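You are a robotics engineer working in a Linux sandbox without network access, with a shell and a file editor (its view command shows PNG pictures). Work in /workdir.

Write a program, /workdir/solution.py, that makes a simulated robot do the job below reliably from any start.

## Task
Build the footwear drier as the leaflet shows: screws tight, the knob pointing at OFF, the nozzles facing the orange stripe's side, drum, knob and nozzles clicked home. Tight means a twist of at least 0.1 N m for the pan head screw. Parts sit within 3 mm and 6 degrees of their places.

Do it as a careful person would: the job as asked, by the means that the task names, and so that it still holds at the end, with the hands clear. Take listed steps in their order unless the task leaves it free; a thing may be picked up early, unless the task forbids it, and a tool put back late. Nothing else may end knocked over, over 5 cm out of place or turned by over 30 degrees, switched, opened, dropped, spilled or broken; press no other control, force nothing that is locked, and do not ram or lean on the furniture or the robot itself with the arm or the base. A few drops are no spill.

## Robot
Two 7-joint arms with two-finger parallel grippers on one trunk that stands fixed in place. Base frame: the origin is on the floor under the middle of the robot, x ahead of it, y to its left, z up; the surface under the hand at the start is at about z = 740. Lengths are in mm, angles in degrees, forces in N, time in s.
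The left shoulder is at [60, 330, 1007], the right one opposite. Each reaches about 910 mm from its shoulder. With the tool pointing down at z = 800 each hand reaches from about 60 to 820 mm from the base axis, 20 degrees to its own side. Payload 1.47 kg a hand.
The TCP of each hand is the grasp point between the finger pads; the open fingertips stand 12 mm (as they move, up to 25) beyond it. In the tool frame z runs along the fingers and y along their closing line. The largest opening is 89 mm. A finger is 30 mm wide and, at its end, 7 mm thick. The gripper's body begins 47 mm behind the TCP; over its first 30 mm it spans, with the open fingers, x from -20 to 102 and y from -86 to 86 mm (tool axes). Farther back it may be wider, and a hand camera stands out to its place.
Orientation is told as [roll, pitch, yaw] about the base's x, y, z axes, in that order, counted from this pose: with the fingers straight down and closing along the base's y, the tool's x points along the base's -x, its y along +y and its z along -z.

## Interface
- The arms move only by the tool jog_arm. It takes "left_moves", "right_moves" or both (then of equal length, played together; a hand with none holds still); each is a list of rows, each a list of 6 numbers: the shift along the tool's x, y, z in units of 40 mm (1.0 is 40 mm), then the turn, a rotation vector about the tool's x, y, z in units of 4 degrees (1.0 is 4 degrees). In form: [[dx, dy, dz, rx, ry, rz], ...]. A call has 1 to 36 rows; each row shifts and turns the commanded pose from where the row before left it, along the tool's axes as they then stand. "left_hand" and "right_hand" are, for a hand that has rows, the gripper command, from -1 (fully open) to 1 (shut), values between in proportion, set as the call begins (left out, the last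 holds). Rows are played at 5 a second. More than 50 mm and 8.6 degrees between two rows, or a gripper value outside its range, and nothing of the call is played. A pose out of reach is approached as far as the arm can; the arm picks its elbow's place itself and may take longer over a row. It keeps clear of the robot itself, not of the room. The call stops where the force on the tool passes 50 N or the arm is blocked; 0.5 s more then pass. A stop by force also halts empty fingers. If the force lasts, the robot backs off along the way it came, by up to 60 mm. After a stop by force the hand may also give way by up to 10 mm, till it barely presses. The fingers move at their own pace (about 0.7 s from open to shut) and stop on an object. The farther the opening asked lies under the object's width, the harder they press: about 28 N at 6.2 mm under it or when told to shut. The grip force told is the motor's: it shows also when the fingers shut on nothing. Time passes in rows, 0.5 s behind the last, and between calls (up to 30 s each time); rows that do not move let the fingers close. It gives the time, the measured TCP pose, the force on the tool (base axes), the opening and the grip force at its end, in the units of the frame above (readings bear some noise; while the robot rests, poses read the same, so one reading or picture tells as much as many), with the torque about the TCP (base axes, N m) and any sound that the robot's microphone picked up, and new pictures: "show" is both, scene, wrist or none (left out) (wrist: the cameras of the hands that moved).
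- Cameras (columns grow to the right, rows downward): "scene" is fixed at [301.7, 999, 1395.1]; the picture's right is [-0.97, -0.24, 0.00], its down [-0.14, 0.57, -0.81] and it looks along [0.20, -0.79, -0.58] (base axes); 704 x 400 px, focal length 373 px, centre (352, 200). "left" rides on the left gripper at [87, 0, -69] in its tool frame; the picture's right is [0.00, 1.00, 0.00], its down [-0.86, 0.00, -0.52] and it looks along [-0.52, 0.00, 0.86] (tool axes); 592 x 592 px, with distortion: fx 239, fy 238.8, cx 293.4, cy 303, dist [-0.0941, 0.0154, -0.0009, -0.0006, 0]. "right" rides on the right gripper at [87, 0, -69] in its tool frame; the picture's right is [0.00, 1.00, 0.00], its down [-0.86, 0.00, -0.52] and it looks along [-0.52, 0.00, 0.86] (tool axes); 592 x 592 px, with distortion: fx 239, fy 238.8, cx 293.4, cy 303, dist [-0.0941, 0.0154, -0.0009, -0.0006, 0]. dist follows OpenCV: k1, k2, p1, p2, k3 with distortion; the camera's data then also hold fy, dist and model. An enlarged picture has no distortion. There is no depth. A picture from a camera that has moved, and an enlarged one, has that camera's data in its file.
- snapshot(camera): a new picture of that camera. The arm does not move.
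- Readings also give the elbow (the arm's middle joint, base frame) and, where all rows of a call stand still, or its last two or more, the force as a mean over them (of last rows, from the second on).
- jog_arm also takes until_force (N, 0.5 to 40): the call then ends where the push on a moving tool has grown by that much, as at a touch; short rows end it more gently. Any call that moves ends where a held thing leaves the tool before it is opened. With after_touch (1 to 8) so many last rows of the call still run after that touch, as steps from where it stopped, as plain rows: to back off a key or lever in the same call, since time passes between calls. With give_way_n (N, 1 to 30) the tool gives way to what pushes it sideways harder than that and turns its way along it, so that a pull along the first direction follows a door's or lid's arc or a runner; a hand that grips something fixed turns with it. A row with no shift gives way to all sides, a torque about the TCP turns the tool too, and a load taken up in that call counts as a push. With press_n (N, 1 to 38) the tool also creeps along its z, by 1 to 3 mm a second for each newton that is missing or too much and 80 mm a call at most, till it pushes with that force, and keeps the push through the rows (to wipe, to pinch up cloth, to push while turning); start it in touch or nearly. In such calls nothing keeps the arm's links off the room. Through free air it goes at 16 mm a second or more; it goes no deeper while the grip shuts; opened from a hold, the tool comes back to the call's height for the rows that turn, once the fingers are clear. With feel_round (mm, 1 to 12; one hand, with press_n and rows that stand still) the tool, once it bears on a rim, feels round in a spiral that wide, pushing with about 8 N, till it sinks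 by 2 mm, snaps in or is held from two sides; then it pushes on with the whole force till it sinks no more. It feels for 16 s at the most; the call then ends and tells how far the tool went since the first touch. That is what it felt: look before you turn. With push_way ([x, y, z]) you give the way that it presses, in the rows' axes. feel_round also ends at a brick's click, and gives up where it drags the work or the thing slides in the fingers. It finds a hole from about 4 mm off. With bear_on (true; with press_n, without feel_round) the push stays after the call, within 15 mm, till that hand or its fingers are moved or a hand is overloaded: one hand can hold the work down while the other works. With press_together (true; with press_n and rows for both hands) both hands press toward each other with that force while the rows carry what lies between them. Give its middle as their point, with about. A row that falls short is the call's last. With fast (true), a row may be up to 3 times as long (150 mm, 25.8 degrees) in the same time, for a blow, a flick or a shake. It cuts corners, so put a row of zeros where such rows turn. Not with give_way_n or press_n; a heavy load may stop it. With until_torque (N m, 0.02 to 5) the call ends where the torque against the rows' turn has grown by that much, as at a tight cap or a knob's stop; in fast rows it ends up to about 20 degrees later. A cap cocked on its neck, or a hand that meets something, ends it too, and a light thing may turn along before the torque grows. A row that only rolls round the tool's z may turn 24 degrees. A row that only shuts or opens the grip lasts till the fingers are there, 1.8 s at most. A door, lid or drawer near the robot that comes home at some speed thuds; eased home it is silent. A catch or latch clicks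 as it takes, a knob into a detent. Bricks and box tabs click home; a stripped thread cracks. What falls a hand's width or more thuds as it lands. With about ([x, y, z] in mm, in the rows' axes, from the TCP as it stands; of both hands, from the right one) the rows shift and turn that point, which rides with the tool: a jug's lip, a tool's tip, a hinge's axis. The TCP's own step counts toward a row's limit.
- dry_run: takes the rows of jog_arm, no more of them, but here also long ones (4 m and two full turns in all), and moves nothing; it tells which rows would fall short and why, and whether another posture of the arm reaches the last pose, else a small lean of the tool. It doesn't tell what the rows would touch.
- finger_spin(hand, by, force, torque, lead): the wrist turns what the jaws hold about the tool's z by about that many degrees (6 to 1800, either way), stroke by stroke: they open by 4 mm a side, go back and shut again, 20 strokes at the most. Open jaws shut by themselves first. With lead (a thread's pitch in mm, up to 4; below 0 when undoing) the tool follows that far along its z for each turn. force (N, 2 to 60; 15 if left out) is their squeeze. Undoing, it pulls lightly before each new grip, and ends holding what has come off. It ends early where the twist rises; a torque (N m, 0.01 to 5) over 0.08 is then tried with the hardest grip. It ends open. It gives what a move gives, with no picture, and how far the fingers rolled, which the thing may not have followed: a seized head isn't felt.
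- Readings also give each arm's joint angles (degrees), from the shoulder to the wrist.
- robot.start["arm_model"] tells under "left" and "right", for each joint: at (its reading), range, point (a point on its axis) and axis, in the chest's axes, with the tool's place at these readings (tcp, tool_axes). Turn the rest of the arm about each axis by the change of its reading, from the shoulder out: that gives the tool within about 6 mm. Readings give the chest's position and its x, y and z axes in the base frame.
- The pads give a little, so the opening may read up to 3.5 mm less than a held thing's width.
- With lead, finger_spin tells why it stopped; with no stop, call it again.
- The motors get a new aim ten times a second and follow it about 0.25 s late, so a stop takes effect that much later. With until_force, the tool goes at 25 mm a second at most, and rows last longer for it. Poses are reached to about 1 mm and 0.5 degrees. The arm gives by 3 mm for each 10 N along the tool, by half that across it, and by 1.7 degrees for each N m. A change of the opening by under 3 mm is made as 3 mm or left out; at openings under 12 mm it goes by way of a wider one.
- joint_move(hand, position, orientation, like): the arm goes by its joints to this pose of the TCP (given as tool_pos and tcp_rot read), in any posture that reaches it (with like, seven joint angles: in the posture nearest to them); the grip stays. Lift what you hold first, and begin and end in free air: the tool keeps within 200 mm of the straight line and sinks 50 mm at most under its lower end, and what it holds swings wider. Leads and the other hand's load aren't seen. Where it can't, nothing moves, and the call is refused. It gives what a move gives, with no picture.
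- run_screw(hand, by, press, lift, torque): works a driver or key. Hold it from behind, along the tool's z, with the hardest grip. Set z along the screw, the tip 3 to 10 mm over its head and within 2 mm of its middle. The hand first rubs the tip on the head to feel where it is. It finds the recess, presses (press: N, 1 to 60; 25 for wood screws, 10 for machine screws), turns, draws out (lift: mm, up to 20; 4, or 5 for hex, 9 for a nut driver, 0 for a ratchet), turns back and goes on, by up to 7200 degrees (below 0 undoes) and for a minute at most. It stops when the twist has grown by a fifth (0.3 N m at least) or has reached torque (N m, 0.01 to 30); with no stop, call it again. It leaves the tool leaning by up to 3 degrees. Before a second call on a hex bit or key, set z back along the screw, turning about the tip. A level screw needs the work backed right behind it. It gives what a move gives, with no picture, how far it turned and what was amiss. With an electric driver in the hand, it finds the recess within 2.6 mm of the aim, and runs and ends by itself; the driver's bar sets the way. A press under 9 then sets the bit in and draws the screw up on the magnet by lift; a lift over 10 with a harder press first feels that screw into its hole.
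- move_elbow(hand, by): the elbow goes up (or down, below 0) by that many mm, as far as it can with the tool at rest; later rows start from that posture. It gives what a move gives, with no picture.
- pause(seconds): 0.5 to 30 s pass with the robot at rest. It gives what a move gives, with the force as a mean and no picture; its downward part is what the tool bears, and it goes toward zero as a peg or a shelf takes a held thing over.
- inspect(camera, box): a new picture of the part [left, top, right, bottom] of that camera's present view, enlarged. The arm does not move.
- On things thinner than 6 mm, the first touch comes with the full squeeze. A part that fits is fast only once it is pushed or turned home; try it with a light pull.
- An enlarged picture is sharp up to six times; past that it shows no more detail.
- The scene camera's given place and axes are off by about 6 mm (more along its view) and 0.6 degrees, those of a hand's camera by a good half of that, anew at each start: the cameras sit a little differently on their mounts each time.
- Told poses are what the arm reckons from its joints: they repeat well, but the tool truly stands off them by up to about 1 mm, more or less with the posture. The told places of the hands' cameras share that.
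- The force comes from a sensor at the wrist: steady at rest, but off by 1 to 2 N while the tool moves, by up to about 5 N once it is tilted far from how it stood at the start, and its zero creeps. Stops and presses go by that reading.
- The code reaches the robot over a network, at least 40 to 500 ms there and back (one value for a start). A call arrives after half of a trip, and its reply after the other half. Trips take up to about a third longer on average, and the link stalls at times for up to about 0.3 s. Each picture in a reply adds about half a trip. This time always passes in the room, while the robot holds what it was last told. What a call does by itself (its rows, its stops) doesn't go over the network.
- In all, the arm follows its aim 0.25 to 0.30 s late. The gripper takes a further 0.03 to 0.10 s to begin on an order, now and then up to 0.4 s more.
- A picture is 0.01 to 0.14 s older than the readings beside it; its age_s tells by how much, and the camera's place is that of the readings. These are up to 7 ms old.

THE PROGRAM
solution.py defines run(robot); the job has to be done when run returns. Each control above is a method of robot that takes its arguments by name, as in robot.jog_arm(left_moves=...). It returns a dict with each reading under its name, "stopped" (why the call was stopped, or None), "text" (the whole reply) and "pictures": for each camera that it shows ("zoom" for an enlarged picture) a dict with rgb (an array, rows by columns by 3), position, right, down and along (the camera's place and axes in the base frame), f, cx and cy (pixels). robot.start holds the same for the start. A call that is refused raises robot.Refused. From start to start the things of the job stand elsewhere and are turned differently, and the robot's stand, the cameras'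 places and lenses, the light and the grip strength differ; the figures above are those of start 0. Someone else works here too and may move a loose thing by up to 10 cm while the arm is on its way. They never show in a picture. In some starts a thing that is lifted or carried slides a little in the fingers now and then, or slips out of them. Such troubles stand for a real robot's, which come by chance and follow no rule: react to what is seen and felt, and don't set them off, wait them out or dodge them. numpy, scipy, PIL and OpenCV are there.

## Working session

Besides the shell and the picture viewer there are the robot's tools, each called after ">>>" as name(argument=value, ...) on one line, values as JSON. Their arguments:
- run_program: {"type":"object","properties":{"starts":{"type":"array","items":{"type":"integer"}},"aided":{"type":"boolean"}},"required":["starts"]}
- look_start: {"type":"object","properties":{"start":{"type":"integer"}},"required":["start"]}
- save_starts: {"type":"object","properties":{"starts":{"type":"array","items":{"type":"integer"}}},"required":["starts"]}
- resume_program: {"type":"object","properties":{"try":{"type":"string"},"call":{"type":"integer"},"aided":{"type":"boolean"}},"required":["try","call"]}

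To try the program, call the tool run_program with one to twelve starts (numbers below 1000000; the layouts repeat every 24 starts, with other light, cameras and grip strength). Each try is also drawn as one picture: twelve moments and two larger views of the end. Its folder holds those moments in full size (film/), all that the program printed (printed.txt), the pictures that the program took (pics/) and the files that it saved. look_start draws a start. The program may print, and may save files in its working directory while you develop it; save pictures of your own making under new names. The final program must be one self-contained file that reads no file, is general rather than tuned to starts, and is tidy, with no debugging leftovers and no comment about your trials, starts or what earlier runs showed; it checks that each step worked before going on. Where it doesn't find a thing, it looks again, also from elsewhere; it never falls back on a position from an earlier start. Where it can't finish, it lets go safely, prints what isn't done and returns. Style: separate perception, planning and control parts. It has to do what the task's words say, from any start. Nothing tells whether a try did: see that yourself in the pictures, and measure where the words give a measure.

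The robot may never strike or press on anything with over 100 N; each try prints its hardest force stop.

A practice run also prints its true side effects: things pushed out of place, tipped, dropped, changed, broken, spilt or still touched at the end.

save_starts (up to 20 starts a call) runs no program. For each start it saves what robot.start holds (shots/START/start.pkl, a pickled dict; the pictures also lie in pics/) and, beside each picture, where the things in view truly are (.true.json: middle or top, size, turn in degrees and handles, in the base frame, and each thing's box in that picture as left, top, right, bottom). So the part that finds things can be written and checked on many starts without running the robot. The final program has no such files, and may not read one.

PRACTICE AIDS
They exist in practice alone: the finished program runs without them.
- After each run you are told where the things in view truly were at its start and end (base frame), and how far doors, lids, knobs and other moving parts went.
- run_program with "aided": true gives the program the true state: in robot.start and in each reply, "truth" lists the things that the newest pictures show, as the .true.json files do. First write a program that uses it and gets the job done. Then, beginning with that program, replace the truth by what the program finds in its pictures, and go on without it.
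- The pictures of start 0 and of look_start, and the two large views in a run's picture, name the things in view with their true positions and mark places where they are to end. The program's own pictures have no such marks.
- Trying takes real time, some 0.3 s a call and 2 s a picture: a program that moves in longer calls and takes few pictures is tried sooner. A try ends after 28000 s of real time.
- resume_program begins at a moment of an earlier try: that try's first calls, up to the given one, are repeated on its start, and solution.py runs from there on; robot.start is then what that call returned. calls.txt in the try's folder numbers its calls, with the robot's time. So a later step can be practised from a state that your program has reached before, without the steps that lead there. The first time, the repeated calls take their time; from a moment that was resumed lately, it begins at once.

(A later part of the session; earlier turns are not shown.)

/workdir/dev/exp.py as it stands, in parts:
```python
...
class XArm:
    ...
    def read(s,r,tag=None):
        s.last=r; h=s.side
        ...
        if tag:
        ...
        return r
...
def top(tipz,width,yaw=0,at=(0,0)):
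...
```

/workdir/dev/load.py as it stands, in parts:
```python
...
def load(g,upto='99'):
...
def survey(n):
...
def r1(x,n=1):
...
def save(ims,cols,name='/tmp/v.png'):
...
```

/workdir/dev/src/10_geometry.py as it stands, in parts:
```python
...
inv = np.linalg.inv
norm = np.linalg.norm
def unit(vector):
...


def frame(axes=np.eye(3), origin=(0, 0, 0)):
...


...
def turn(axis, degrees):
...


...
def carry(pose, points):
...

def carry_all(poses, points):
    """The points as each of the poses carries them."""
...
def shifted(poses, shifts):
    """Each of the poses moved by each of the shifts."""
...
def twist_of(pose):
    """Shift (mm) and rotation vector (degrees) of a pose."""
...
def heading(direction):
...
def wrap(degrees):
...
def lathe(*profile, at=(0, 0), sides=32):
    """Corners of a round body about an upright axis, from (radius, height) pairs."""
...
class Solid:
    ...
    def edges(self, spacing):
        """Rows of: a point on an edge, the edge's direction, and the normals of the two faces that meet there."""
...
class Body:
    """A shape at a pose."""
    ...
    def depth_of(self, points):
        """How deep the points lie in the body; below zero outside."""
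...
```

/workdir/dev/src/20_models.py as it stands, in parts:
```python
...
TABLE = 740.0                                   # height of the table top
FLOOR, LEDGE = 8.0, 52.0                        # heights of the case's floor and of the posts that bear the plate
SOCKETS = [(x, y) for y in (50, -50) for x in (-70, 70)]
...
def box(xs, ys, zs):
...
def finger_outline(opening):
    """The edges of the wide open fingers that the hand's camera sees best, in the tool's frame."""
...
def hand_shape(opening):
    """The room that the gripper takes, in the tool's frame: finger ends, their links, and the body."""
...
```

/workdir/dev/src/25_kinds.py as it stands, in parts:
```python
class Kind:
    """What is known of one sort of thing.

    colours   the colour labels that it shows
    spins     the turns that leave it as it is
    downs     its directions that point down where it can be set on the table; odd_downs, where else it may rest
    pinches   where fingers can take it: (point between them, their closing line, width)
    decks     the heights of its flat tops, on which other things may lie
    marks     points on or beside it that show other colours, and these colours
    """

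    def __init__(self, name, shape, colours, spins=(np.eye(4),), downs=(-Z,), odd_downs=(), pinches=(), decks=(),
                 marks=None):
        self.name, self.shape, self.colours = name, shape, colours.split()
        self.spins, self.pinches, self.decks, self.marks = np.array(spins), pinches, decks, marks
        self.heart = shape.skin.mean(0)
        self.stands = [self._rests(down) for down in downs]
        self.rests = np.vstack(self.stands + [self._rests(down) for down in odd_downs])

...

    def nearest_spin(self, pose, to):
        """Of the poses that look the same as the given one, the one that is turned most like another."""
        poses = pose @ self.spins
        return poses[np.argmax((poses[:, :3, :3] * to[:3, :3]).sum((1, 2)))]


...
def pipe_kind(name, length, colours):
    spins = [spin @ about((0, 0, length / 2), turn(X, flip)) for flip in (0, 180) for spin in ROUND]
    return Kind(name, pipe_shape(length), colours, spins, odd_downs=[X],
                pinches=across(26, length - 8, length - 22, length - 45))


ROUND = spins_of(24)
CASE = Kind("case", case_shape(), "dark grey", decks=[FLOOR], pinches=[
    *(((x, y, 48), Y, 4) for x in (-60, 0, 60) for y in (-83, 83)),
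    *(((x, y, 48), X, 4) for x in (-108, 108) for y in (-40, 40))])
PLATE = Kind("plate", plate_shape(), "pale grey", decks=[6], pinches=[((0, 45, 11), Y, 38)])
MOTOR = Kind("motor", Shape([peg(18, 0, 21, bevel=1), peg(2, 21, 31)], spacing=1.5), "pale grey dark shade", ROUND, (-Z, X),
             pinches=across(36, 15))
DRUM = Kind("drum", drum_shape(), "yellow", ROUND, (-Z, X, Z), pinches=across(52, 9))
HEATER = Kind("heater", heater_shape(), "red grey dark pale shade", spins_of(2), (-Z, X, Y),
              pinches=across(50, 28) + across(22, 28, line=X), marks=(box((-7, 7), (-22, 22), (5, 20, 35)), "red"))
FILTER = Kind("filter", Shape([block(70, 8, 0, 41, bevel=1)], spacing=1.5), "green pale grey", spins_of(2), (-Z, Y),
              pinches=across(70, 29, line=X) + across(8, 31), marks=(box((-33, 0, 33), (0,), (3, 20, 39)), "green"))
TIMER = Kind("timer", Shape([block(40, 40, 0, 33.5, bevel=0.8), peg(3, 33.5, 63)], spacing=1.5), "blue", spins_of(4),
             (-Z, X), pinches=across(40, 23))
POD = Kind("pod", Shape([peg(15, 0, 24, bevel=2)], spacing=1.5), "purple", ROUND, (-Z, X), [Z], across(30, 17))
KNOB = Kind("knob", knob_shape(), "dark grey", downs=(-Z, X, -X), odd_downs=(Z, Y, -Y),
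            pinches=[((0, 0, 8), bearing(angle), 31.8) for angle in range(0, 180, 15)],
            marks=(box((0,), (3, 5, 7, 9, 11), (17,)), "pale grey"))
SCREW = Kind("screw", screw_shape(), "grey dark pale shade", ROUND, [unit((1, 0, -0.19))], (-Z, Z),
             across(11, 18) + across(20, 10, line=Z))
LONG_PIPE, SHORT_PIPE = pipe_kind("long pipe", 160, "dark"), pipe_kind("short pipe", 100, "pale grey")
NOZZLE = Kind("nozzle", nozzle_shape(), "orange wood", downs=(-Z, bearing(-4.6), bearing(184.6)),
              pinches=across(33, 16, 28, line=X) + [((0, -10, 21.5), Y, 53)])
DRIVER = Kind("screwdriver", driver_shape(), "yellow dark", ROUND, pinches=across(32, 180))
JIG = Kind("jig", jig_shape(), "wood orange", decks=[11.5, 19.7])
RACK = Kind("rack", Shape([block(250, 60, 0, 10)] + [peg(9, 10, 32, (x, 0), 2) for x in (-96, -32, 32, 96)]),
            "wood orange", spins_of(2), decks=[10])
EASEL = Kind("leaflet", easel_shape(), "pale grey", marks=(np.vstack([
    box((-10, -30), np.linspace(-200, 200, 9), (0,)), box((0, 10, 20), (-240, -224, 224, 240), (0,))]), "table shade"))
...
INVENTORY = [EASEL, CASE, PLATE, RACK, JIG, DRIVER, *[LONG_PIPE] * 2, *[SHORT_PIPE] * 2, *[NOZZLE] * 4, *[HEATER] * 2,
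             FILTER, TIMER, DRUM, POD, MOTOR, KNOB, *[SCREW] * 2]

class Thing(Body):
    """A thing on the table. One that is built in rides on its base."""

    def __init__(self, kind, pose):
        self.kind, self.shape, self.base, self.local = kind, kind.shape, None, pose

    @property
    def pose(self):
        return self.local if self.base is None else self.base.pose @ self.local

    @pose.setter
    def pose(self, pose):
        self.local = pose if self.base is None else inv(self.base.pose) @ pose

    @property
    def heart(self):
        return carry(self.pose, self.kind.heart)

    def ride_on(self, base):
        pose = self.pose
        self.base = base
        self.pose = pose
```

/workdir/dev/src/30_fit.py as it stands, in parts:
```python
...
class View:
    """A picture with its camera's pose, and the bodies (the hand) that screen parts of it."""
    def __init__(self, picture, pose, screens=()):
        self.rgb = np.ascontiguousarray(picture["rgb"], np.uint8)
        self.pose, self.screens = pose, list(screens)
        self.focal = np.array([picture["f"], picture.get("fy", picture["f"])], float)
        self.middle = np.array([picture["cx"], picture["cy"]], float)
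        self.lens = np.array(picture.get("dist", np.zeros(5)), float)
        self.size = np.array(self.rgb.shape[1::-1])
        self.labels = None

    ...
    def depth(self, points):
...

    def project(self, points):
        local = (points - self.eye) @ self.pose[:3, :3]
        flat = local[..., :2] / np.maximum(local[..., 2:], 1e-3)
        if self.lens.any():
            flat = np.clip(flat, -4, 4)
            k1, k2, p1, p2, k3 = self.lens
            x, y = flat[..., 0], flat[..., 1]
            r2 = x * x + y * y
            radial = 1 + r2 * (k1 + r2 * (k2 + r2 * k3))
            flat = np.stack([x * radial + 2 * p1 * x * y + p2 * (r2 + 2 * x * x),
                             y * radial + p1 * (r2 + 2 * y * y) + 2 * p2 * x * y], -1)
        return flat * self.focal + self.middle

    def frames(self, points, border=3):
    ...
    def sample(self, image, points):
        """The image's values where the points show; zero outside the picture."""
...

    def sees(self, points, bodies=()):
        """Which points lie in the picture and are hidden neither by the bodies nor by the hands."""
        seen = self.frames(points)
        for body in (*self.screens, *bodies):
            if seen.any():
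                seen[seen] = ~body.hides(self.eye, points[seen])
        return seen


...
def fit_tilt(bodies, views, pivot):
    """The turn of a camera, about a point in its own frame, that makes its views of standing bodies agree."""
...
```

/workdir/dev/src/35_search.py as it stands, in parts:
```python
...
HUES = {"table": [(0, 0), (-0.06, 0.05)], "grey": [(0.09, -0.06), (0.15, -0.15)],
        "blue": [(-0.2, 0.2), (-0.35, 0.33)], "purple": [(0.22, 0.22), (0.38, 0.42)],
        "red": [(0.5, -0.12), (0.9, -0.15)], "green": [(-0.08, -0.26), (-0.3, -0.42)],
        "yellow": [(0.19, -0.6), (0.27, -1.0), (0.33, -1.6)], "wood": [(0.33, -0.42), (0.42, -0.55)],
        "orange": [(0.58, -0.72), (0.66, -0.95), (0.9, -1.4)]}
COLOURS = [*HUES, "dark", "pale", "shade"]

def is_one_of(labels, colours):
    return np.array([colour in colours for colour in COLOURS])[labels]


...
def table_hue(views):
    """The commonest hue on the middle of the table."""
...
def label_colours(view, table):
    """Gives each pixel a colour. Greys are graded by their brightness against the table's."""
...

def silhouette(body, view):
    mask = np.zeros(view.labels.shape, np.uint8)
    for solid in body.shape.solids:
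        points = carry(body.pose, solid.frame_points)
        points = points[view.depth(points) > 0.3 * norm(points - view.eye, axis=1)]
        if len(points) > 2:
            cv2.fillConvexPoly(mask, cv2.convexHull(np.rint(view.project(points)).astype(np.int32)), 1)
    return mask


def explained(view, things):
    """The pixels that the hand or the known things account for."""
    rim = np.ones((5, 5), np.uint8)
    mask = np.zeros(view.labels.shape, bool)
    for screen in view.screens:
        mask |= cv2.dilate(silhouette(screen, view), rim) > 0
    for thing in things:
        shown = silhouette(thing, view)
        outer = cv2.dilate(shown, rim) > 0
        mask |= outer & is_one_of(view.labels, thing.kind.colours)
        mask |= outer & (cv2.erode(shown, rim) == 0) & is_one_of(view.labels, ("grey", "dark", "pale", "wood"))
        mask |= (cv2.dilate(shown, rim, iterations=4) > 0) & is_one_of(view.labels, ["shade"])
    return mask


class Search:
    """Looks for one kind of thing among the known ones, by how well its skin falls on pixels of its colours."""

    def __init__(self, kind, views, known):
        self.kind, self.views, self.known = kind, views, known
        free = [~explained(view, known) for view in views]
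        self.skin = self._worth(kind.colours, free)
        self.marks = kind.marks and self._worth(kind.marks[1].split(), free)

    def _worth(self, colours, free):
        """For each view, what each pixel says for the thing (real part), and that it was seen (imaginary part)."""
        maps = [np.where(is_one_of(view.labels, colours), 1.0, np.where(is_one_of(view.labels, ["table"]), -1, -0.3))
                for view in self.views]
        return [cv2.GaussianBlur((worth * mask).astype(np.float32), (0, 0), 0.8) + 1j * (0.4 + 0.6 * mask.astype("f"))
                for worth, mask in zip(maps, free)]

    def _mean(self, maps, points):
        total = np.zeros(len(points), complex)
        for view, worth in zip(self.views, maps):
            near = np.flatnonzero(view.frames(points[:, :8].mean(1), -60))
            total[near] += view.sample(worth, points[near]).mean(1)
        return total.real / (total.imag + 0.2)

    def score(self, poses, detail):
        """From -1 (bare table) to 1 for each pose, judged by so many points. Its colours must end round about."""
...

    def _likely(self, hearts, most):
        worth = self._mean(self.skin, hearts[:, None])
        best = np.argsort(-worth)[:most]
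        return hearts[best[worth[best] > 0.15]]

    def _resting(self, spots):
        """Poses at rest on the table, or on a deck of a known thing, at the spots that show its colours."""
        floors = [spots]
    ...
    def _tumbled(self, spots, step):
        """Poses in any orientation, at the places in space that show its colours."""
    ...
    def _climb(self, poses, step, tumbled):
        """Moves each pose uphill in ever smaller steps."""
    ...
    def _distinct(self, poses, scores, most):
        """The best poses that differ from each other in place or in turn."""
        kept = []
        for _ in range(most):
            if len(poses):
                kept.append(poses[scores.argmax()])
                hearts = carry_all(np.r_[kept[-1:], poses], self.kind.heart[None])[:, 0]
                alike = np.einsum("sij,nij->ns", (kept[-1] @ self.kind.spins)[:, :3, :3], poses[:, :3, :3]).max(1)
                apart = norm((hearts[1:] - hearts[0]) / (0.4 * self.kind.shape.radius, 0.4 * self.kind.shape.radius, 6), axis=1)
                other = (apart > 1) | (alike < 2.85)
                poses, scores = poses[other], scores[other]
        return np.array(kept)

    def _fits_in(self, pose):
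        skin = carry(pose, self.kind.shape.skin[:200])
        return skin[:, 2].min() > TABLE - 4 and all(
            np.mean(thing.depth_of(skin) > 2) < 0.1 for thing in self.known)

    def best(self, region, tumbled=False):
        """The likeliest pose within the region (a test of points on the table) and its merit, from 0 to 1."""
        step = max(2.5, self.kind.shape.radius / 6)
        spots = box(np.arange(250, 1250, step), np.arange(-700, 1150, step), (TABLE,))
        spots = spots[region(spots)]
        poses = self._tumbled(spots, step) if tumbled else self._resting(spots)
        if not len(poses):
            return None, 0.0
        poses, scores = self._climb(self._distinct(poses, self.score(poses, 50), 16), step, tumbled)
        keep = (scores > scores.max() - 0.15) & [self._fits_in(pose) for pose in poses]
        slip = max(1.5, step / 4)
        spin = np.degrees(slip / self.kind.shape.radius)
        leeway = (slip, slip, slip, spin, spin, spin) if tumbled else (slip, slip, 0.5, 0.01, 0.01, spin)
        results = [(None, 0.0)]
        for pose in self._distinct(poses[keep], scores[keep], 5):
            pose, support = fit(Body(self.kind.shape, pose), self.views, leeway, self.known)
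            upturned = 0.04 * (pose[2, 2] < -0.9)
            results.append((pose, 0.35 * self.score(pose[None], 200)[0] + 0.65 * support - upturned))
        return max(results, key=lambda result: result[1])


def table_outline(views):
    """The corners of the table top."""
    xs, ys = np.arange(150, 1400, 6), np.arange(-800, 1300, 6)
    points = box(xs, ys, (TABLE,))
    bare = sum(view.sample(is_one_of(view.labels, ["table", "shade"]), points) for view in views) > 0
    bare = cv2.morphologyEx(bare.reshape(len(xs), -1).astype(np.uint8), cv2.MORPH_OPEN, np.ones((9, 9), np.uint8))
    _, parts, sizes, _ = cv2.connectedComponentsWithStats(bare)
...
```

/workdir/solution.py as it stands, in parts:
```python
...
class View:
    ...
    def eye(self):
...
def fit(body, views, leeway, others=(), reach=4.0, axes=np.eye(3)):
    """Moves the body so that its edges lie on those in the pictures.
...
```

```bash
cd /workdir
python - <<'E'
import re
p='/workdir/dev/src/25_kinds.py'; s=open(p).read()
s=s.replace("""    colours   the colour labels that it shows
""","""    colours   the colour labels that it mostly shows; also, those that it shows here and there
""")
s=s.replace("""    def __init__(self, name, shape, colours, spins=(np.eye(4),), downs=(-Z,), odd_downs=(), pinches=(), decks=(),
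                 marks=None):
        self.name, self.shape, self.colours = name, shape, colours.split()
""","""    def __init__(self, name, shape, colours, spins=(np.eye(4),), downs=(-Z,), odd_downs=(), pinches=(), decks=(),
                 marks=None, also="shade"):
        self.name, self.shape, self.colours, self.also = name, shape, colours.split(), also.split()
""")
s=s.replace('''    def nearest_spin(self, pose, to):
        """Of the poses that look the same as the given one, the one that is turned most like another."""
        poses = pose @ self.spins
        return poses[np.argmax((poses[:, :3, :3] * to[:3, :3]).sum((1, 2)))]
''','''    def turned_like(self, pose, other):
        """Of the poses that look the same as the given one, the one that is turned most like the other."""
        poses = pose @ self.spins
        pose = poses[np.argmax((poses[:, :3, :3] * other[:3, :3]).sum((1, 2)))]
        return pose @ turn(Z, twist_of(inv(pose) @ other)[5]) if len(self.spins) >= len(ROUND) else pose
''')
s=s.replace('''decks=[FLOOR], pinches=[''','''decks=[FLOOR], also="shade pale", pinches=[''')
s=s.replace('''decks=[6], pinches=[((0, 45, 11), Y, 38)])''','''decks=[6], also="shade dark red",
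             pinches=[((0, 45, 11), Y, 38)] + [((x, y, 20), unit((x, y, 0)), 37) for x, y in SOCKETS])''')
s=s.replace('''"wood orange", decks=[11.5, 19.7])''','''"wood orange", decks=[11.5, 19.7], also="dark red yellow")''')
s=s.replace('''"pale grey", marks=(np.vstack([''','''"pale grey", also="shade dark table blue purple red green yellow wood orange", marks=(np.vstack([''')
i=s.index('class Thing(Body):')
s=s[:i]+'''class Thing(Body):
    """A thing of the job. One that is built in, or held, rides on its base."""

    def __init__(self, kind):
        self.kind, self.shape = kind, kind.shape
        self.base, self.local, self.found = None, None, False

    @property
    def pose(self):
        return self.local if self.base is None else self.base.pose @ self.local

    @pose.setter
    def pose(self, pose):
        self.local = pose if self.base is None else inv(self.base.pose) @ pose

    @property
    def heart(self):
        return carry(self.pose, self.kind.heart)

    def ride_on(self, base):
        pose = self.pose
        self.base = base
        self.pose = pose

    def rides_on(self, other):
        return self is other or (isinstance(self.base, Thing) and self.base.rides_on(other))
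'''
open(p,'w').write(s)

p='/workdir/dev/src/35_search.py'; s=open(p).read()
s=s.replace('''COLOURS = [*HUES, "dark", "pale", "shade"]''','''COLOURS = [*HUES, "dark", "pale", "shade", "beyond"]''')
s=s.replace('''def silhouette(body, view):
    mask = np.zeros(view.labels.shape, np.uint8)
    for solid in body.shape.solids:
        points = carry(body.pose, solid.frame_points)
        points = points[view.depth(points) > 0.3 * norm(points - view.eye, axis=1)]
        if len(points) > 2:
            cv2.fillConvexPoly(mask, cv2.convexHull(np.rint(view.project(points)).astype(np.int32)), 1)
    return mask
''','''def covered(view, *clouds):
    """The pixels within the outlines of clouds of points."""
    mask = np.zeros(view.rgb.shape[:2], np.uint8)
    for points in clouds:
        points = points[view.depth(points) > 0.3 * norm(points - view.eye, axis=1)]
        if len(points) > 2:
            cv2.fillConvexPoly(mask, cv2.convexHull(np.rint(view.project(points)).astype(np.int32)), 1)
    return mask


def silhouette(body, view):
    return covered(view, *(carry(body.pose, solid.frame_points) for solid in body.shape.solids))
''')
s=s.replace('''    """The pixels that the hand or the known things account for."""
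    rim = np.ones((5, 5), np.uint8)
    mask = np.zeros(view.labels.shape, bool)
''','''    """The pixels that the hand, the known things or the room beyond the table account for."""
    rim = np.ones((5, 5), np.uint8)
    mask = is_one_of(view.labels, ["beyond"])
''')
s=s.replace("mask |= outer & is_one_of(view.labels, thing.kind.colours)","mask |= outer & is_one_of(view.labels, thing.kind.colours + thing.kind.also)")
s=s.replace('''        self.kind, self.views, self.known = kind, views, known
        free = [~explained(view, known) for view in views]
''','''        self.kind, self.views, self.known = kind, views, known
        self.labelled = [view for view in views if view.labels is not None]
        free = [~explained(view, known) for view in self.labelled]
''')
s=s.replace('''                for view in self.views]
        return [cv2''','''                for view in self.labelled]
        return [cv2''')
s=s.replace("for view, worth in zip(self.views, maps):","for view, worth in zip(self.labelled, maps):")
i=s.index('    def _fits_in'); j=s.index('def table_outline')
s=s[:i]+'''    def _fits_in(self, pose):
        skin = carry(pose, self.kind.shape.skin[:300])
        upper = skin[skin[:, 2] > skin[:, 2].mean()]
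        return skin[:, 2].min() > TABLE - 4 and all(np.mean(thing.depth_of(upper) > 2) < 0.1 for thing in self.known)

    def refine(self, pose, slip, tumbled):
        """Fits the edges, starting from a pose that may be off by slip (mm). Returns a pose and its merit (0 to 1)."""
        spin = np.degrees(slip / self.kind.shape.radius)
        leeway = (slip, slip, slip, spin, spin, spin) if tumbled else (slip, slip, 0.3, 0.01, 0.01, spin)
        pose, support = fit(Body(self.kind.shape, pose), self.views, leeway, self.known)
        return pose, 0.35 * self.score(pose[None], 200)[0] + 0.65 * support

    def best(self, region, tumbled=False):
        """The likeliest pose within the region (a test of points on the table) and its merit."""
        step = max(2.5, self.kind.shape.radius / 6)
        spots = box(np.arange(250, 1250, step), np.arange(-700, 1150, step), (TABLE,))
        spots = spots[region(spots)]
        poses = self._tumbled(spots, step) if tumbled else self._resting(spots)
        if not len(poses):
            return None, 0.0
        poses, scores = self._climb(self._distinct(poses, self.score(poses, 50), 16), step, tumbled)
        possible = region(carry_all(poses, self.kind.heart[None])[:, 0]) & [self._fits_in(pose) for pose in poses]
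        keep = possible & (scores > scores.max(where=possible, initial=0) - 0.2)
        results = [self.refine(pose, max(1.5, step / 4), tumbled) for pose in self._distinct(poses[keep], scores[keep], 6)]
        return max(results + [(np.eye(4), 0.0)], key=lambda result: result[1] - 0.04 * (result[0][2, 2] < 0.9))


'''+s[j:]
s=s.replace("            return None, 0.0\n","            return np.eye(4), 0.0\n")
s=s.replace('''    """The corners of the table top."""''','''    """The corners of the table top, seen from above."""''')
open(p,'w').write(s)
E
cat > dev/src/40_world.py <<'E'


class World:
    """What is known of the table top and of the things on it."""

    SURE, LEAST = 0.62, 0.48                    # merits: beyond doubt from afar, and the least to be believed close by

    def __init__(self):
        self.things = [Thing(kind) for kind in INVENTORY]
        self.edges = None

    def all_of(self, kind):
        return [thing for thing in self.things if thing.kind is kind]

    def one(self, kind):
        return self.all_of(kind)[0]

    def besides(self, *left_out):
        """The things that have been found, without the given ones and what rides on these."""
        return [thing for thing in self.things
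                if thing.found and not any(thing.rides_on(other) for other in left_out)]

    def loose(self):
        """The parts that the robot may pick up."""
        return [thing for thing in self.besides()
                if thing.base is None and thing.kind.pinches and thing.kind not in (CASE, DRIVER)]

    def inset(self, points):
        """How far points lie within the edge of the table."""
        return -(points[..., :2] @ self.edges[:, :2].T + self.edges[:, 2]).max(-1)

    def outline_table(self, views):
        self.edges = ConvexHull(table_outline(views)).equations

    def blank_room(self, view):
        """Marks what the view shows beyond the table."""
        points = box(np.arange(250, 1300, 10), np.arange(-700, 1150, 10), (TABLE,))
        view.labels[covered(view, points[self.inset(points) > 0]) == 0] = COLOURS.index("beyond")

    def search(self, thing, views, region=lambda points: True, tumbled=False):
        search = Search(thing.kind, views, self.besides(thing))
        return search.best(lambda points: (self.inset(points) > 10) & region(points), tumbled)

    def discover(self, views, kinds):
        """Takes in the missing things of these kinds that the views show beyond doubt. Screws are too small for that."""
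        for thing in self.things:
            if not thing.found and thing.kind in kinds and thing.kind is not SCREW:
                pose, merit = self.search(thing, views)
                if merit > (self.SURE if thing.kind.pinches else self.LEAST):
                    thing.pose, thing.found = pose, True

    def locate(self, thing, views):
        """Fits a loose thing anew in close views, and searches round about if it is not where it was thought to be."""
        search, place = Search(thing.kind, views, self.besides(thing)), thing.heart
        pose, merit = search.refine(thing.pose, 2.0, not thing.kind.is_at_rest(thing.pose))
        small = thing.shape.radius < 25
        for radius, tumbled, enough in ((15, False, 1 if small else 0.7), (150, False, 0.6), (50, True, 0.55)):
            if merit < enough:
                other, better = search.best(
                    lambda points: (norm((points - place)[:, :2], axis=1) < radius) & (self.inset(points) > 0), tumbled)
                if better > merit + (0.02 if radius == 15 else 0.08):
                    pose, merit = thing.kind.turned_like(other, thing.pose), better
        thing.found = merit > self.LEAST
        if thing.found:
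            thing.pose = pose
        return merit

    def notice_gone(self, view):
        """Gives up the loose things in whose places the view shows the bare table."""
        for thing in self.loose():
            skin = carry(thing.pose, thing.shape.skin[:60])
            if thing.kind is not SCREW and view.frames(skin, 40).all() and norm(thing.heart - view.eye) < 450:
                bare = is_one_of(view.sample(view.labels, skin), ["table"])
                if bare.mean() > 0.6:
                    thing.found = False
E
python - <<'E'
p='/workdir/dev/src/25_kinds.py'; s=open(p).read()
s=s.replace('''    def turned_like(''','''    def is_at_rest(self, pose):
        """Whether the pose is tilted like one in which the thing rests on level ground."""
        return ((pose @ self.spins)[:, 2, :3] @ self.rests[:, 2, :3].T).max() > np.cos(np.radians(8))

    def turned_like(''')
open(p,'w').write(s)
E
cat > /tmp/det.py <<'E'
import sys; sys.path.insert(0,'/workdir/dev')
from load import *
load(globals(),'40')
N={'drier case':CASE,'socket plate':PLATE,'blower motor':MOTOR,'blower drum':DRUM,'heater block':HEATER,'air filter':FILTER,'clockwork timer':TIMER,'scent pod':POD,'timer knob':KNOB,'long pipe':LONG_PIPE,'short pipe':SHORT_PIPE,'pan head screw':SCREW,'air nozzle':NOZZLE}
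def told(p):
    l,_,r=np.linalg.svd(np.c_[p['right'],p['down'],p['along']]); return frame(l@r,p['position'])
for n in map(int,sys.argv[1:]):
    d=survey(n); t0=time.time(); W=World(); V={}; M={}
    for side in ('left','right'):
        ps=[p for p in d['views'] if p['side']==side]; nom=inv(ps[0]['tool'])@told(ps[0])
        P,s=fit(Body(finger_outline(ps[0]['opening']),np.eye(4)),[View(p,nom) for p in ps],[4,4,4,.01,.01,.01],blur=.15); M[side]=inv(P)@nom
        V[side]=[View(p,p['tool']@M[side],[Body(hand_shape(89),p['tool'])]) for p in ps]
        hue=table_hue(V[side])
        for v in V[side]: label_colours(v,hue)
    vs=V['left']+V['right']; W.outline_table(vs)
    W.discover(vs,[EASEL,CASE,PLATE,RACK])
    for side,ks in (('left',(CASE,PLATE)),('right',(CASE,RACK))):
        bs=[W.one(k) for k in ks if W.one(k).found]
        tl=fit_tilt(bs,V[side],inv(M[side])[:3,3])
    for v in vs: W.blank_room(v)
    for th in W.besides(): th.found=False
    out=[]
    for th in W.things:
        kind=th.kind; t=time.time(); pose,m=W.search(th,vs); tag=''
        if m<.6 and kind.pinches and kind is not SCREW:
            p2,m2=W.search(th,vs,tumbled=True)
            if m2>m+.05: tag='tumbled from %.2f'%m; pose,m=p2,m2
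        th.pose=pose; th.found=True
        c=[x for x in d['truth'] if N[x['name']] is kind]; e=''
        if c:
            x=min(c,key=lambda x:norm(x['centre']-th.centre)); e=r1(th.centre-x['centre'],0),round(wrap(heading(pose[:3,0])-x['yaw']))
        out.append(m)
        if (m<.6 and kind.pinches) or m<.5 or tag or (e and (norm(e[0])>4 or (kind in (CASE,PLATE,KNOB) and abs(e[1])>15))) and (kind is not NOZZLE) or (kind not in (NOZZLE,SCREW) and abs(pose[2,2])<.99): print('  ',n,kind.name,r1(th.centre,0),r1(pose[:3,2]),round(m,2),e,tag,'%.1fs'%(time.time()-t))
    print(n,'merits',' '.join('%d'%(100*m) for m in out),'%.0fs'%(time.time()-t0),flush=True); pickle.dump(dict(edges=W.edges,things=[t.pose for t in W.things]),open(f'/workdir/data/world{n}.pkl','wb'))
E
(python /tmp/det.py 0 1 2 3 4 5 > /tmp/a.txt 2>&1 &  python /tmp/det.py 6 7 8 9 10 11 > /tmp/b.txt 2>&1; wait); cat /tmp/a.txt /tmp/b.txt
```

```text
   0 screw [667.0, -58.0, 744.0] [0.1, -1.0, 0.2] 0.42 ([203.0, -647.0, 0.0], 22)  4.1s
   0 screw [991.0, -44.0, 744.0] [-0.4, -0.9, 0.2] 0.36 ([527.0, -633.0, 0.0], -9)  4.0s
0 merits 76 73 79 53 77 61 72 71 85 79 81 83 83 82 77 77 79 70 81 71 75 76 41 36 55s
   1 short pipe [709.0, 54.0, 753.0] [0.1, 1.0, 0.0] 0.46 ([1.0, -17.0, -30.0], -118)  2.6s
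   1 screw [746.0, 74.0, 744.0] [0.5, -0.9, 0.2] 0.43 ([300.0, -403.0, 0.0], 133)  4.5s
   1 screw [956.0, -7.0, 744.0] [0.8, -0.6, 0.2] 0.39 ([510.0, -484.0, 0.0], 158)  4.4s
1 merits 74 73 79 60 76 66 74 69 81 46 80 80 79 78 78 76 72 73 81 71 77 74 43 39 59s
   2 screw [855.0, 203.0, 744.0] [1.0, -0.2, 0.2] 0.49 ([350.0, -318.0, 0.0], 72)  5.2s
   2 screw [888.0, 201.0, 744.0] [0.9, -0.4, 0.2] 0.5 ([383.0, -320.0, 0.0], 63)  4.6s
2 merits 77 68 78 57 72 60 73 68 80 79 78 77 77 73 75 73 74 71 81 65 73 72 49 50 56s
   3 screw [661.0, -38.0, 745.0] [0.0, -1.0, 0.2] 0.45 ([148.0, -519.0, -11.0], -178)  4.0s
   3 screw [1005.0, -11.0, 744.0] [1.0, 0.2, 0.2] 0.43 ([492.0, -492.0, -12.0], -78)  4.0s
3 merits 80 75 79 63 73 61 76 72 78 73 82 80 79 82 80 79 77 72 81 71 79 73 44 43 48s
   4 screwdriver [487.0, 620.0, 856.0] [-0.0, -0.0, 1.0] 0.56   1.7s
   4 screw [947.0, -4.0, 744.0] [-0.4, -0.9, 0.2] 0.39 ([532.0, -511.0, 0.0], 24)  4.6s
   4 screw [988.0, -15.0, 745.0] [-0.8, -0.6, 0.2] 0.37 ([573.0, -522.0, 1.0], -8)  5.1s
4 merits 69 70 75 51 68 55 68 65 74 70 71 69 67 65 72 67 78 68 67 67 71 69 38 36 58s
   5 screw [1118.0, 62.0, 744.0] [-0.4, -0.9, 0.2] 0.42 ([690.0, -411.0, 0.0], 76)  4.1s
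   5 screw [1056.0, 69.0, 744.0] [0.1, -1.0, 0.2] 0.34 ([628.0, -404.0, 0.0], 109)  4.4s
5 merits 79 66 75 60 72 61 68 63 76 76 75 77 76 75 73 72 74 69 75 66 72 70 42 34 56s
   6 knob [492.0, 360.0, 749.0] [-0.0, 0.0, 1.0] 0.71 ([-1.0, 1.0, 1.0], -20)  3.6s
   6 screw [1117.0, 1.0, 744.0] [-0.5, -0.9, 0.2] 0.48 ([532.0, -337.0, 0.0], 124)  4.1s
   6 screw [605.0, -58.0, 745.0] [0.2, 1.0, 0.2] 0.4 ([20.0, -396.0, 1.0], -40)  4.0s
6 merits 71 76 80 64 75 66 78 77 77 77 82 80 83 81 80 77 76 72 82 72 80 71 47 40 49s
   7 screw [999.0, -15.0, 744.0] [-0.7, -0.7, 0.2] 0.49 ([489.0, -518.0, 0.0], 72)  4.2s
   7 screw [1118.0, -56.0, 745.0] [-0.4, -0.9, 0.2] 0.46 ([608.0, -559.0, 1.0], 94)  4.3s
7 merits 79 74 81 64 75 68 76 73 84 81 82 82 82 81 77 77 79 77 86 72 79 75 49 46 56s
8 merits 74 73 79 65 76 61 76 73 80 80 82 81 79 78 79 75 83 67 78 71 77 72 67 66 57s
   9 screw [1166.0, -60.0, 744.0] [-0.4, -0.9, 0.2] 0.49 ([493.0, -514.0, 0.0], 146)  3.4s
   9 screw [1134.0, -50.0, 744.0] [-0.5, -0.9, 0.2] 0.38 ([461.0, -504.0, 0.0], 142)  3.7s
9 merits 77 71 78 62 74 66 77 74 82 77 79 78 75 78 75 74 77 72 79 73 75 71 48 37 48s
   10 screw [987.0, -125.0, 744.0] [0.6, -0.8, 0.2] 0.41 ([534.0, -671.0, 0.0], 75)  3.7s
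10 merits 60 75 78 61 76 65 73 70 82 71 80 82 79 75 73 73 77 72 84 72 76 75 65 41 52s
   11 screw [389.0, 531.0, 763.0] [0.0, 0.0, 1.0] 0.46 ([-48.0, 9.0, 7.0], -103)  4.8s
11 merits 74 78 81 52 68 60 76 69 81 80 82 78 79 79 79 77 76 75 84 70 77 74 65 45 62s
```

```bash
cd /workdir; python - <<'E'
p='/workdir/dev/src/35_search.py'; s=open(p).read()
s=s.replace('''    def _likely(self, hearts, most):
        worth = self._mean(self.skin, hearts[:, None])
        best = np.argsort(-worth)[:most]
        return hearts[best[worth[best] > 0.15]]
''','''    def _likely(self, hearts, most):
        """The places that show its colours best, within a ring that does not."""
        worth = self._mean(self.skin, hearts[:, None])
        hearts, worth = hearts[worth > 0.1], worth[worth > 0.1]
        ring = self._mean(self.skin, hearts[:, None] + lathe((1.3 * self.kind.shape.radius, 0), sides=8))
        return hearts[np.argsort(np.maximum(ring, -0.3) - worth)[:most]]
''')
open(p,'w').write(s)
E
python -m cProfile -o /tmp/prof /tmp/det.py 1 > /tmp/a.txt & python /tmp/det.py 0 5 > /tmp/b.txt; wait; cat /tmp/a.txt /tmp/b.txt; python -c "
import pstats; pstats.Stats('/tmp/prof').sort_stats('cumtime').print_stats(28)" | cut -c1-130 | tail -30
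```

```text
   1 short pipe [709.0, 54.0, 753.0] [0.1, 1.0, 0.0] 0.46 ([1.0, -17.0, -30.0], -118)  2.4s
   1 screw [746.0, 74.0, 744.0] [0.5, -0.9, 0.2] 0.43 ([300.0, -403.0, 0.0], 133)  4.7s
   1 screw [938.0, -10.0, 744.0] [1.0, -0.1, 0.2] 0.43 ([492.0, -487.0, 0.0], -170)  4.2s
1 merits 74 73 79 60 76 66 74 69 81 46 80 80 79 78 78 76 72 73 81 71 77 74 43 42 56s
   0 screw [667.0, -58.0, 744.0] [0.1, -1.0, 0.2] 0.42 ([203.0, -647.0, 0.0], 21)  4.3s
0 merits 76 73 79 62 77 61 73 72 85 79 82 83 83 82 77 77 79 70 81 71 75 76 41 66 52s
   5 screw [1021.0, 65.0, 744.0] [1.0, 0.0, 0.2] 0.31 ([593.0, -408.0, -0.0], -168)  3.9s
   5 screw [1113.0, 64.0, 744.0] [0.2, -1.0, 0.2] 0.33 ([685.0, -409.0, 0.0], 112)  4.1s
5 merits 79 66 75 60 72 61 68 63 76 76 75 77 76 75 73 72 74 69 75 66 72 70 31 32 51s
    384/1    0.003    0.000   59.459   59.459 {built-in method builtins.exec}
        1    0.041    0.041   59.459   59.459 /tmp/det.py:1(<module>)
       29    0.001    0.000   54.768    1.889 /workdir/dev/src/40_world.py:40(search)
       29    0.013    0.000   47.976    1.654 /workdir/dev/src/35_search.py:177(best)
      898    0.816    0.001   27.503    0.031 /workdir/dev/src/35_search.py:94(_mean)
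      373    0.016    0.000   23.494    0.063 /workdir/dev/src/35_search.py:101(score)
     9000    4.304    0.000   21.913    0.002 /workdir/dev/src/30_fit.py:41(sample)
      112    0.004    0.000   17.543    0.157 /workdir/dev/src/35_search.py:170(refine)
      114    0.181    0.002   17.401    0.153 /workdir/dev/src/30_fit.py:135(fit)
    65786   14.550    0.000   15.917    0.000 /workdir/dev/src/30_fit.py:24(project)
     2300    0.502    0.000   10.814    0.005 /workdir/dev/src/30_fit.py:65(__init__)
   364303    9.317    0.000    9.317    0.000 {method 'reduce' of 'numpy.ufunc' objects}
       29    0.004    0.000    6.790    0.234 /workdir/dev/src/35_search.py:80(__init__)
      290    0.311    0.001    5.726    0.020 /workdir/dev/src/35_search.py:62(explained)
        1    0.006    0.006    5.396    5.396 /workdir/dev/src/40_world.py:44(discover)
       28    0.119    0.004    5.057    0.181 /workdir/dev/src/35_search.py:120(_resting)
       29    0.011    0.000    4.840    0.167 /workdir/dev/src/35_search.py:140(_climb)
     1785    1.182    0.001    4.634    0.003 /workdir/dev/src/30_fit.py:88(_contrast)
       53    0.022    0.000    4.573    0.086 /workdir/dev/src/35_search.py:113(_likely)
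     2310    0.163    0.000    4.512    0.002 /workdir/dev/src/30_fit.py:50(sees)
    22590    0.016    0.000    4.166    0.000 {method 'all' of 'numpy.ndarray' objects}
    23848    0.692    0.000    4.112    0.000 /workdir/dev/src/10_geometry.py:267(hides)
     9750    3.968    0.000    3.978    0.000 /workdir/dev/src/35_search.py:12(is_one_of)
      380    0.007    0.000    3.732    0.010 {built-in method builtins.sum}
      986    0.292    0.000    3.658    0.004 /workdir/dev/src/30_fit.py:154(<genexpr>)
      872    2.808    0.003    3.366    0.004 /workdir/dev/src/30_fit.py:120(scores)
        1    0.000    0.000    3.063    3.063 /workdir/dev/load.py:6(load)
```

```bash
cd /workdir; cat > /tmp/w.py <<'E'
import sys; sys.path.insert(0,'/workdir/dev')
from load import *
load(globals(),'40')
def told(p):
    l,_,r=np.linalg.svd(np.c_[p['right'],p['down'],p['along']]); return frame(l@r,p['position'])
def world(n):
    w=pickle.load(open(f'/workdir/data/world{n}.pkl','rb')); W=World(); W.edges=w['edges']
    for t,p in zip(W.things,w['things']): t.pose=p; t.found=True
    return W
def views(n,W):
    d=survey(n); vs=[]
    for side in ('left','right'):
        ps=[p for p in d['views'] if p['side']==side]; nom=inv(ps[0]['tool'])@told(ps[0])
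        P,s=fit(Body(finger_outline(ps[0]['opening']),np.eye(4)),[View(p,nom) for p in ps],[4,4,4,.01,.01,.01],blur=.15); M=inv(P)@nom
        V=[View(p,p['tool']@M,[Body(hand_shape(89),p['tool'])]) for p in ps]; hue=table_hue(V)
        for v in V: label_colours(v,hue)
        fit_tilt([W.one(CASE),W.one(PLATE if side=='left' else RACK)],V,inv(M)[:3,3]); vs+=V
    for v in vs: W.blank_room(v)
    return d,vs
pal=np.array([(100,150,200),(128,128,128),(0,0,255),(160,0,200),(255,0,0),(0,200,0),(255,255,0),(200,160,100),(255,120,0),(0,0,0),(255,255,255),(50,75,100),(255,200,220)],np.uint8)
E
cat > /tmp/t.py <<'E'
exec(open('/tmp/w.py').read())
W=world(5); d,vs=views(5,W)
for t in W.all_of(SCREW): t.found=False
S=Search(SCREW,vs,W.besides()); ims=[]
for x in d['truth']:
    if 'screw' in x['name']:
        c=np.array(x['centre']); P=shifted(SCREW.rests[:24],box(np.arange(-4,5)+c[0],np.arange(-4,5)+c[1],(740,)))
        sc=S.score(P,200); k=sc.argmax(); print(c,sc.max(),S._mean(S.skin,c[None,None]),S.refine(P[k],1.5,False)[1],[r1(v.sample(w,c[None]).real,2) for v,w in zip(vs,S.skin)],[int(v.frames(c[None])[0]) for v in vs])
        for v in vs[:3]:
            u=np.clip(v.project(c).astype(int),20,571); ims+=[cv2.resize(im[u[1]-20:u[1]+20,u[0]-20:u[0]+20],None,fx=6,fy=6,interpolation=cv2.INTER_NEAREST) for im in (v.rgb,pal[v.labels])]
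top=np.hstack([cv2.resize(im,(480,480)) for v in (vs[5],) for im in (v.rgb,pal[v.labels],pal[np.where(explained(v,W.besides()),12,v.labels)])])
save([top,np.vstack([np.hstack(ims[:6]),np.hstack(ims[6:])])],1)
E
python /tmp/t.py
```

```text
[503. 684. 744.] 0.5848631749884156 [0.86462765] 0.6229898115067143 [[1.0], [1.0], [0.98], [0.01], [1.0], [0.0], [0.0], [0.0], [0.0], [0.0]] [1, 1, 1, 1, 1, 0, 0, 0, 0, 0]
[428. 473. 744.] 0.5737731642312054 [0.71783061] 0.602759524839242 [[0.97], [0.98], [0.83], [1.0], [1.0], [0.99], [0.36], [-0.24], [0.0], [0.0]] [1, 1, 1, 1, 1, 1, 1, 1, 0, 0]
```

View /tmp/v.png

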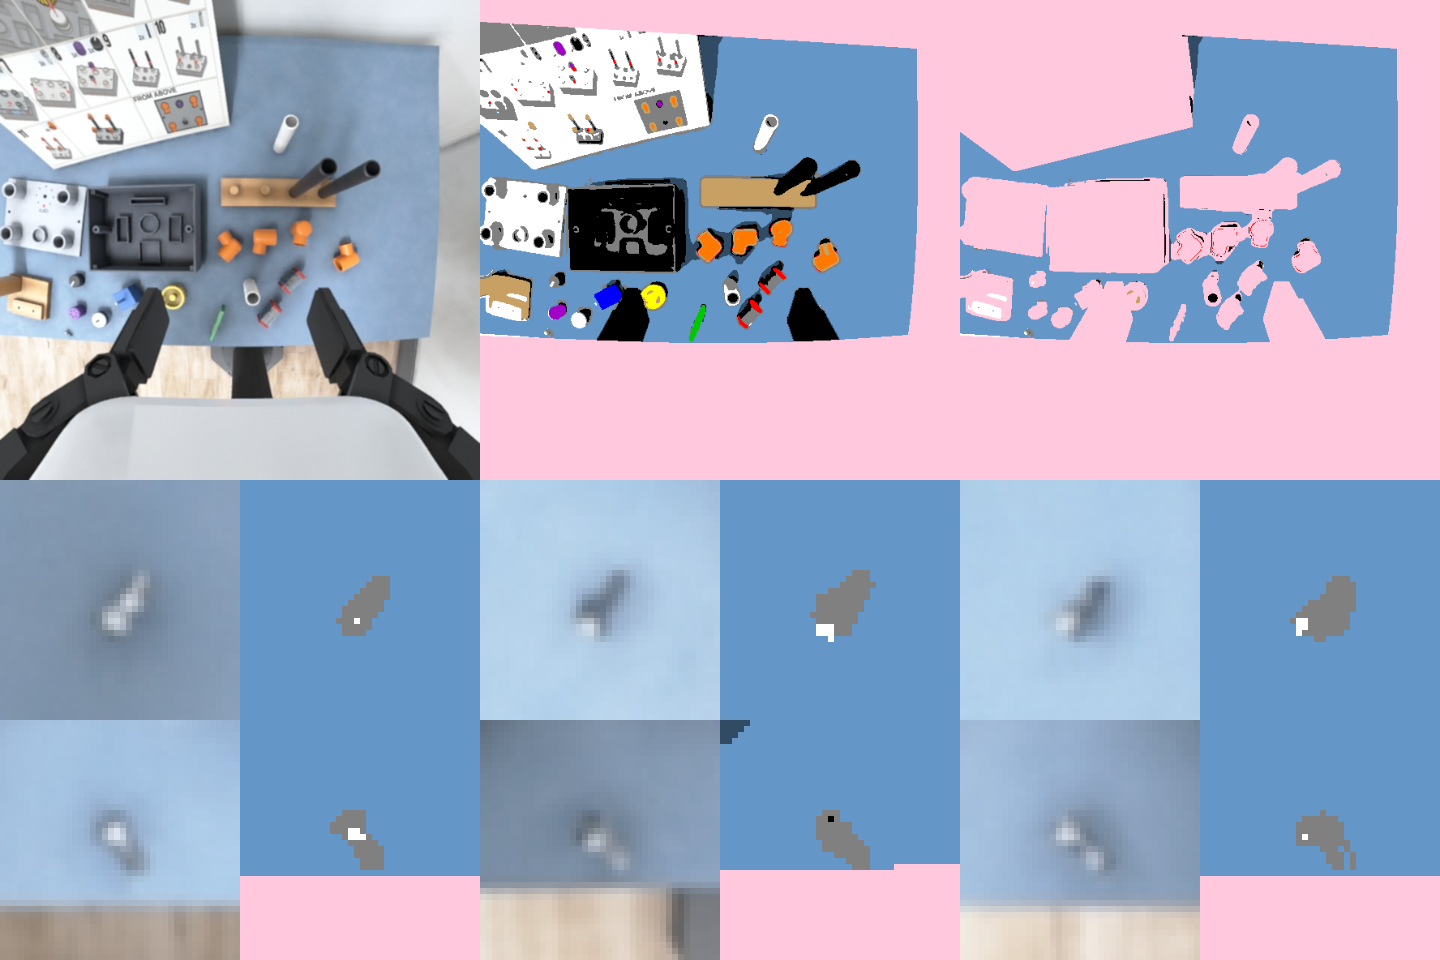

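```bash
cd /workdir; python - <<'E'
p='/workdir/dev/src/30_fit.py'; s=open(p).read()
i=s.index('    def project(self, points):'); j=s.index('    def sees(self')
s=s[:i]+'''    def _image_of(self, points, precision):
        """Columns, rows and depths of points."""
        back = inv(self.pose).astype(precision)
        x, y, depth = back[:3, :3] @ points.reshape(-1, 3).astype(precision, copy=False).T + back[:3, 3:]
        scale = 1 / np.maximum(depth, 1e-3)
        x, y = np.clip(x * scale, -4, 4), np.clip(y * scale, -4, 4)
        if any(self.lens):
            k1, k2, p1, p2, k3 = self.lens
            r2 = x * x + y * y
            radial = 1 + r2 * (k1 + r2 * (k2 + r2 * k3)) + 2 * p2 * x + 2 * p1 * y
            x, y = x * radial + p2 * r2, y * radial + p1 * r2
        return x * self.focal[0] + self.middle[0], y * self.focal[1] + self.middle[1], depth

    def _within(self, columns, rows, depths, border):
        return ((columns > border) & (columns < self.size[0] - 1 - border) & (depths > 20)
                & (rows > border) & (rows < self.size[1] - 1 - border))

    def project(self, points):
        return np.stack(self._image_of(points, float)[:2], -1).reshape(points.shape[:-1] + (2,))

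    def frames(self, points, border=3):
        return self._within(*self._image_of(points, np.float32), border).reshape(points.shape[:-1])

    def sample(self, image, points):
        """The image's values where the points show; zero outside the picture."""
        columns, rows, depths = self._image_of(points, np.float32)
        inside = self._within(columns, rows, depths, 0)
        index = ((rows + 0.5).astype(np.int32) * self.size[0] + (columns + 0.5).astype(np.int32)) * inside
        values = image.reshape((-1,) + image.shape[2:])[index]
        values[~inside] = 0
        return values.reshape(points.shape[:-1] + image.shape[2:])

'''+s[j:]
s=s.replace('''        self.focal = np.array([picture["f"], picture.get("fy", picture["f"])], float)
        self.middle = np.array([picture["cx"], picture["cy"]], float)
        self.lens = np.array(picture.get("dist", np.zeros(5)), float)
        self.size = np.array(self.rgb.shape[1::-1])
''','''        self.focal = float(picture["f"]), float(picture.get("fy", picture["f"]))
        self.middle = float(picture["cx"]), float(picture["cy"])
        self.lens = [float(term) for term in picture.get("dist", ())]
        self.size = self.rgb.shape[1::-1]
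''')
open(p,'w').write(s)
p='/workdir/dev/src/35_search.py'; s=open(p).read()
s=s.replace('''    return np.array([colour in colours for colour in COLOURS])[labels]
''','''    wanted = sum(1 << COLOURS.index(colour) for colour in set(colours))
    return (np.uint16(wanted) >> labels) & 1 > 0
''')
i=s.index('def explained'); j=s.index('class Search')
s=s[:i]+'''def grown(mask, pixels):
    return cv2.dilate(mask, np.ones((2 * pixels + 1,) * 2, np.uint8)) > 0


def explained(view, things):
    """The pixels that the hand, the known things and their shadows, or the room beyond the table account for."""
    mask = is_one_of(view.labels, ["beyond"])
    for screen in view.screens:
        mask |= grown(silhouette(screen, view), 2)
    for thing in things:
        shown = silhouette(thing, view)
        left, top, width, height = cv2.boundingRect(shown)
        part = np.s_[max(top - 9, 0):top + height + 9, max(left - 9, 0):left + width + 9]
        shown, labels = shown[part], view.labels[part]
        mask[part] |= grown(shown, 2) & is_one_of(labels, thing.kind.colours + thing.kind.also)
        mask[part] |= grown(shown, 2) & grown(1 - shown, 2) & is_one_of(labels, ("grey", "pale", "wood"))
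        mask[part] |= grown(shown, 5) & grown(1 - shown, 2) & is_one_of(labels, ["dark"])
        mask[part] |= grown(shown, 8) & is_one_of(labels, ["shade"])
    return mask


'''+s[j:]
s=s.replace('''        return [cv2.GaussianBlur((worth * mask).astype(np.float32), (0, 0), 0.8) + 1j * (0.4 + 0.6 * mask.astype("f"))
                for worth, mask in zip(maps, free)]''','''        return [(cv2.GaussianBlur(worth * mask, (0, 0), 0.8) + 1j * (0.5 + 0.5 * mask)).astype(np.complex64)
                for worth, mask in zip(maps, free)]''')
s=s.replace('''        total = np.zeros(len(points), complex)
''','''        total, points = np.zeros(len(points), complex), points.astype(np.float32)
        middles = points[:, :8].mean(1)
''').replace("view.frames(points[:, :8].mean(1), -60)","view.frames(middles, -60)")
s=s.replace('''                poses, scores = poses[other], scores[other]
''','''                poses, scores = poses[other], (scores - 0.04 * (apart < 3))[other]
''')
s=s.replace("np.arange(250, 1250, step), np.arange(-700, 1150, step)","np.arange(250, 940 + self.kind.shape.radius, step), np.arange(-600, 1000, step)")
open(p,'w').write(s)
p='/workdir/dev/src/25_kinds.py'; s=open(p).read()
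s=s.replace('also="shade"):','also=""):').replace('also="shade pale"','also="pale"').replace('also="shade dark red"','also="dark red"').replace('also="shade dark table','also="dark table').replace('also="dark red yellow"','also="dark pale red yellow"')
s=s.replace("colours, spins, odd_downs=[X],","colours, spins, odd_downs=[X], also=\"dark\",")
open(p,'w').write(s)
E
(python /tmp/det.py 0 1 2 3 4 5 > /tmp/a.txt 2>&1 &  python /tmp/det.py 6 7 8 9 10 11 > /tmp/b.txt 2>&1; wait); cat /tmp/a.txt /tmp/b.txt
```

```text
   0 screwdriver [494.0, 533.0, 855.0] [-0.0, -0.0, 1.0] 0.59   1.2s
0 merits 76 73 79 62 77 59 71 70 85 79 81 83 83 82 76 74 79 70 80 70 75 76 66 66 25s
   1 short pipe [709.0, 42.0, 753.0] [0.0, 1.0, 0.0] 0.45 ([1.0, -29.0, -30.0], -177)  1.0s
   1 screw [746.0, 74.0, 744.0] [0.4, -0.9, 0.2] 0.42 ([300.0, -403.0, 0.0], 128)  1.6s
1 merits 73 73 79 60 76 65 73 66 80 45 80 79 79 77 78 76 72 73 80 71 77 74 69 42 30s
   2 screwdriver [484.0, 645.0, 855.0] [-0.0, -0.0, 1.0] 0.6   1.5s
   2 screw [872.0, 200.0, 744.0] [1.0, -0.1, 0.2] 0.47 ([367.0, -321.0, 0.0], 81)  1.5s
2 merits 77 68 78 57 72 59 72 67 80 78 78 77 77 72 75 73 74 71 80 64 72 72 63 46 25s
   3 screwdriver [496.0, 548.0, 855.0] [-0.0, -0.0, 1.0] 0.59   1.1s
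   3 screw [935.0, -2.0, 744.0] [1.0, 0.1, 0.2] 0.43 ([422.0, -483.0, -12.0], -83)  1.4s
3 merits 79 75 79 64 73 58 74 69 77 72 82 80 79 82 80 79 76 71 81 69 78 72 64 42 23s
   4 screwdriver [487.0, 620.0, 856.0] [-0.0, -0.0, 1.0] 0.54   1.4s
4 merits 64 70 75 51 68 53 67 63 74 69 71 70 67 65 72 66 78 68 67 67 70 68 64 63 25s
5 merits 78 66 75 60 72 60 66 62 76 76 75 77 77 75 73 72 74 69 75 66 71 70 62 60 24s
6 merits 71 76 80 64 75 65 77 75 76 76 82 80 83 81 80 77 76 72 82 72 79 74 66 62 24s
7 merits 78 74 81 64 75 66 73 71 84 81 82 82 82 81 77 76 78 78 86 72 79 75 69 65 25s
   8 screwdriver [465.0, 495.0, 855.0] [-0.0, -0.0, 1.0] 0.59   1.2s
8 merits 74 73 79 65 76 59 73 71 80 79 82 80 78 77 78 74 82 67 78 71 77 71 67 62 29s
9 merits 62 71 78 62 73 65 74 72 81 76 78 77 74 77 74 74 76 71 79 73 74 70 61 60 28s
10 merits 68 75 78 61 76 63 72 68 82 71 80 82 80 74 72 72 77 73 84 72 76 75 66 65 25s
   11 screwdriver [448.0, 602.0, 855.0] [-0.0, -0.0, 1.0] 0.58   1.1s
   11 screw [675.0, -192.0, 744.0] [0.8, 0.6, 0.2] 0.44 ([310.0, -649.0, 0.0], 108)  1.6s
11 merits 74 77 81 52 67 58 75 67 81 79 82 77 79 79 78 76 75 75 84 69 75 73 65 43 25s
```

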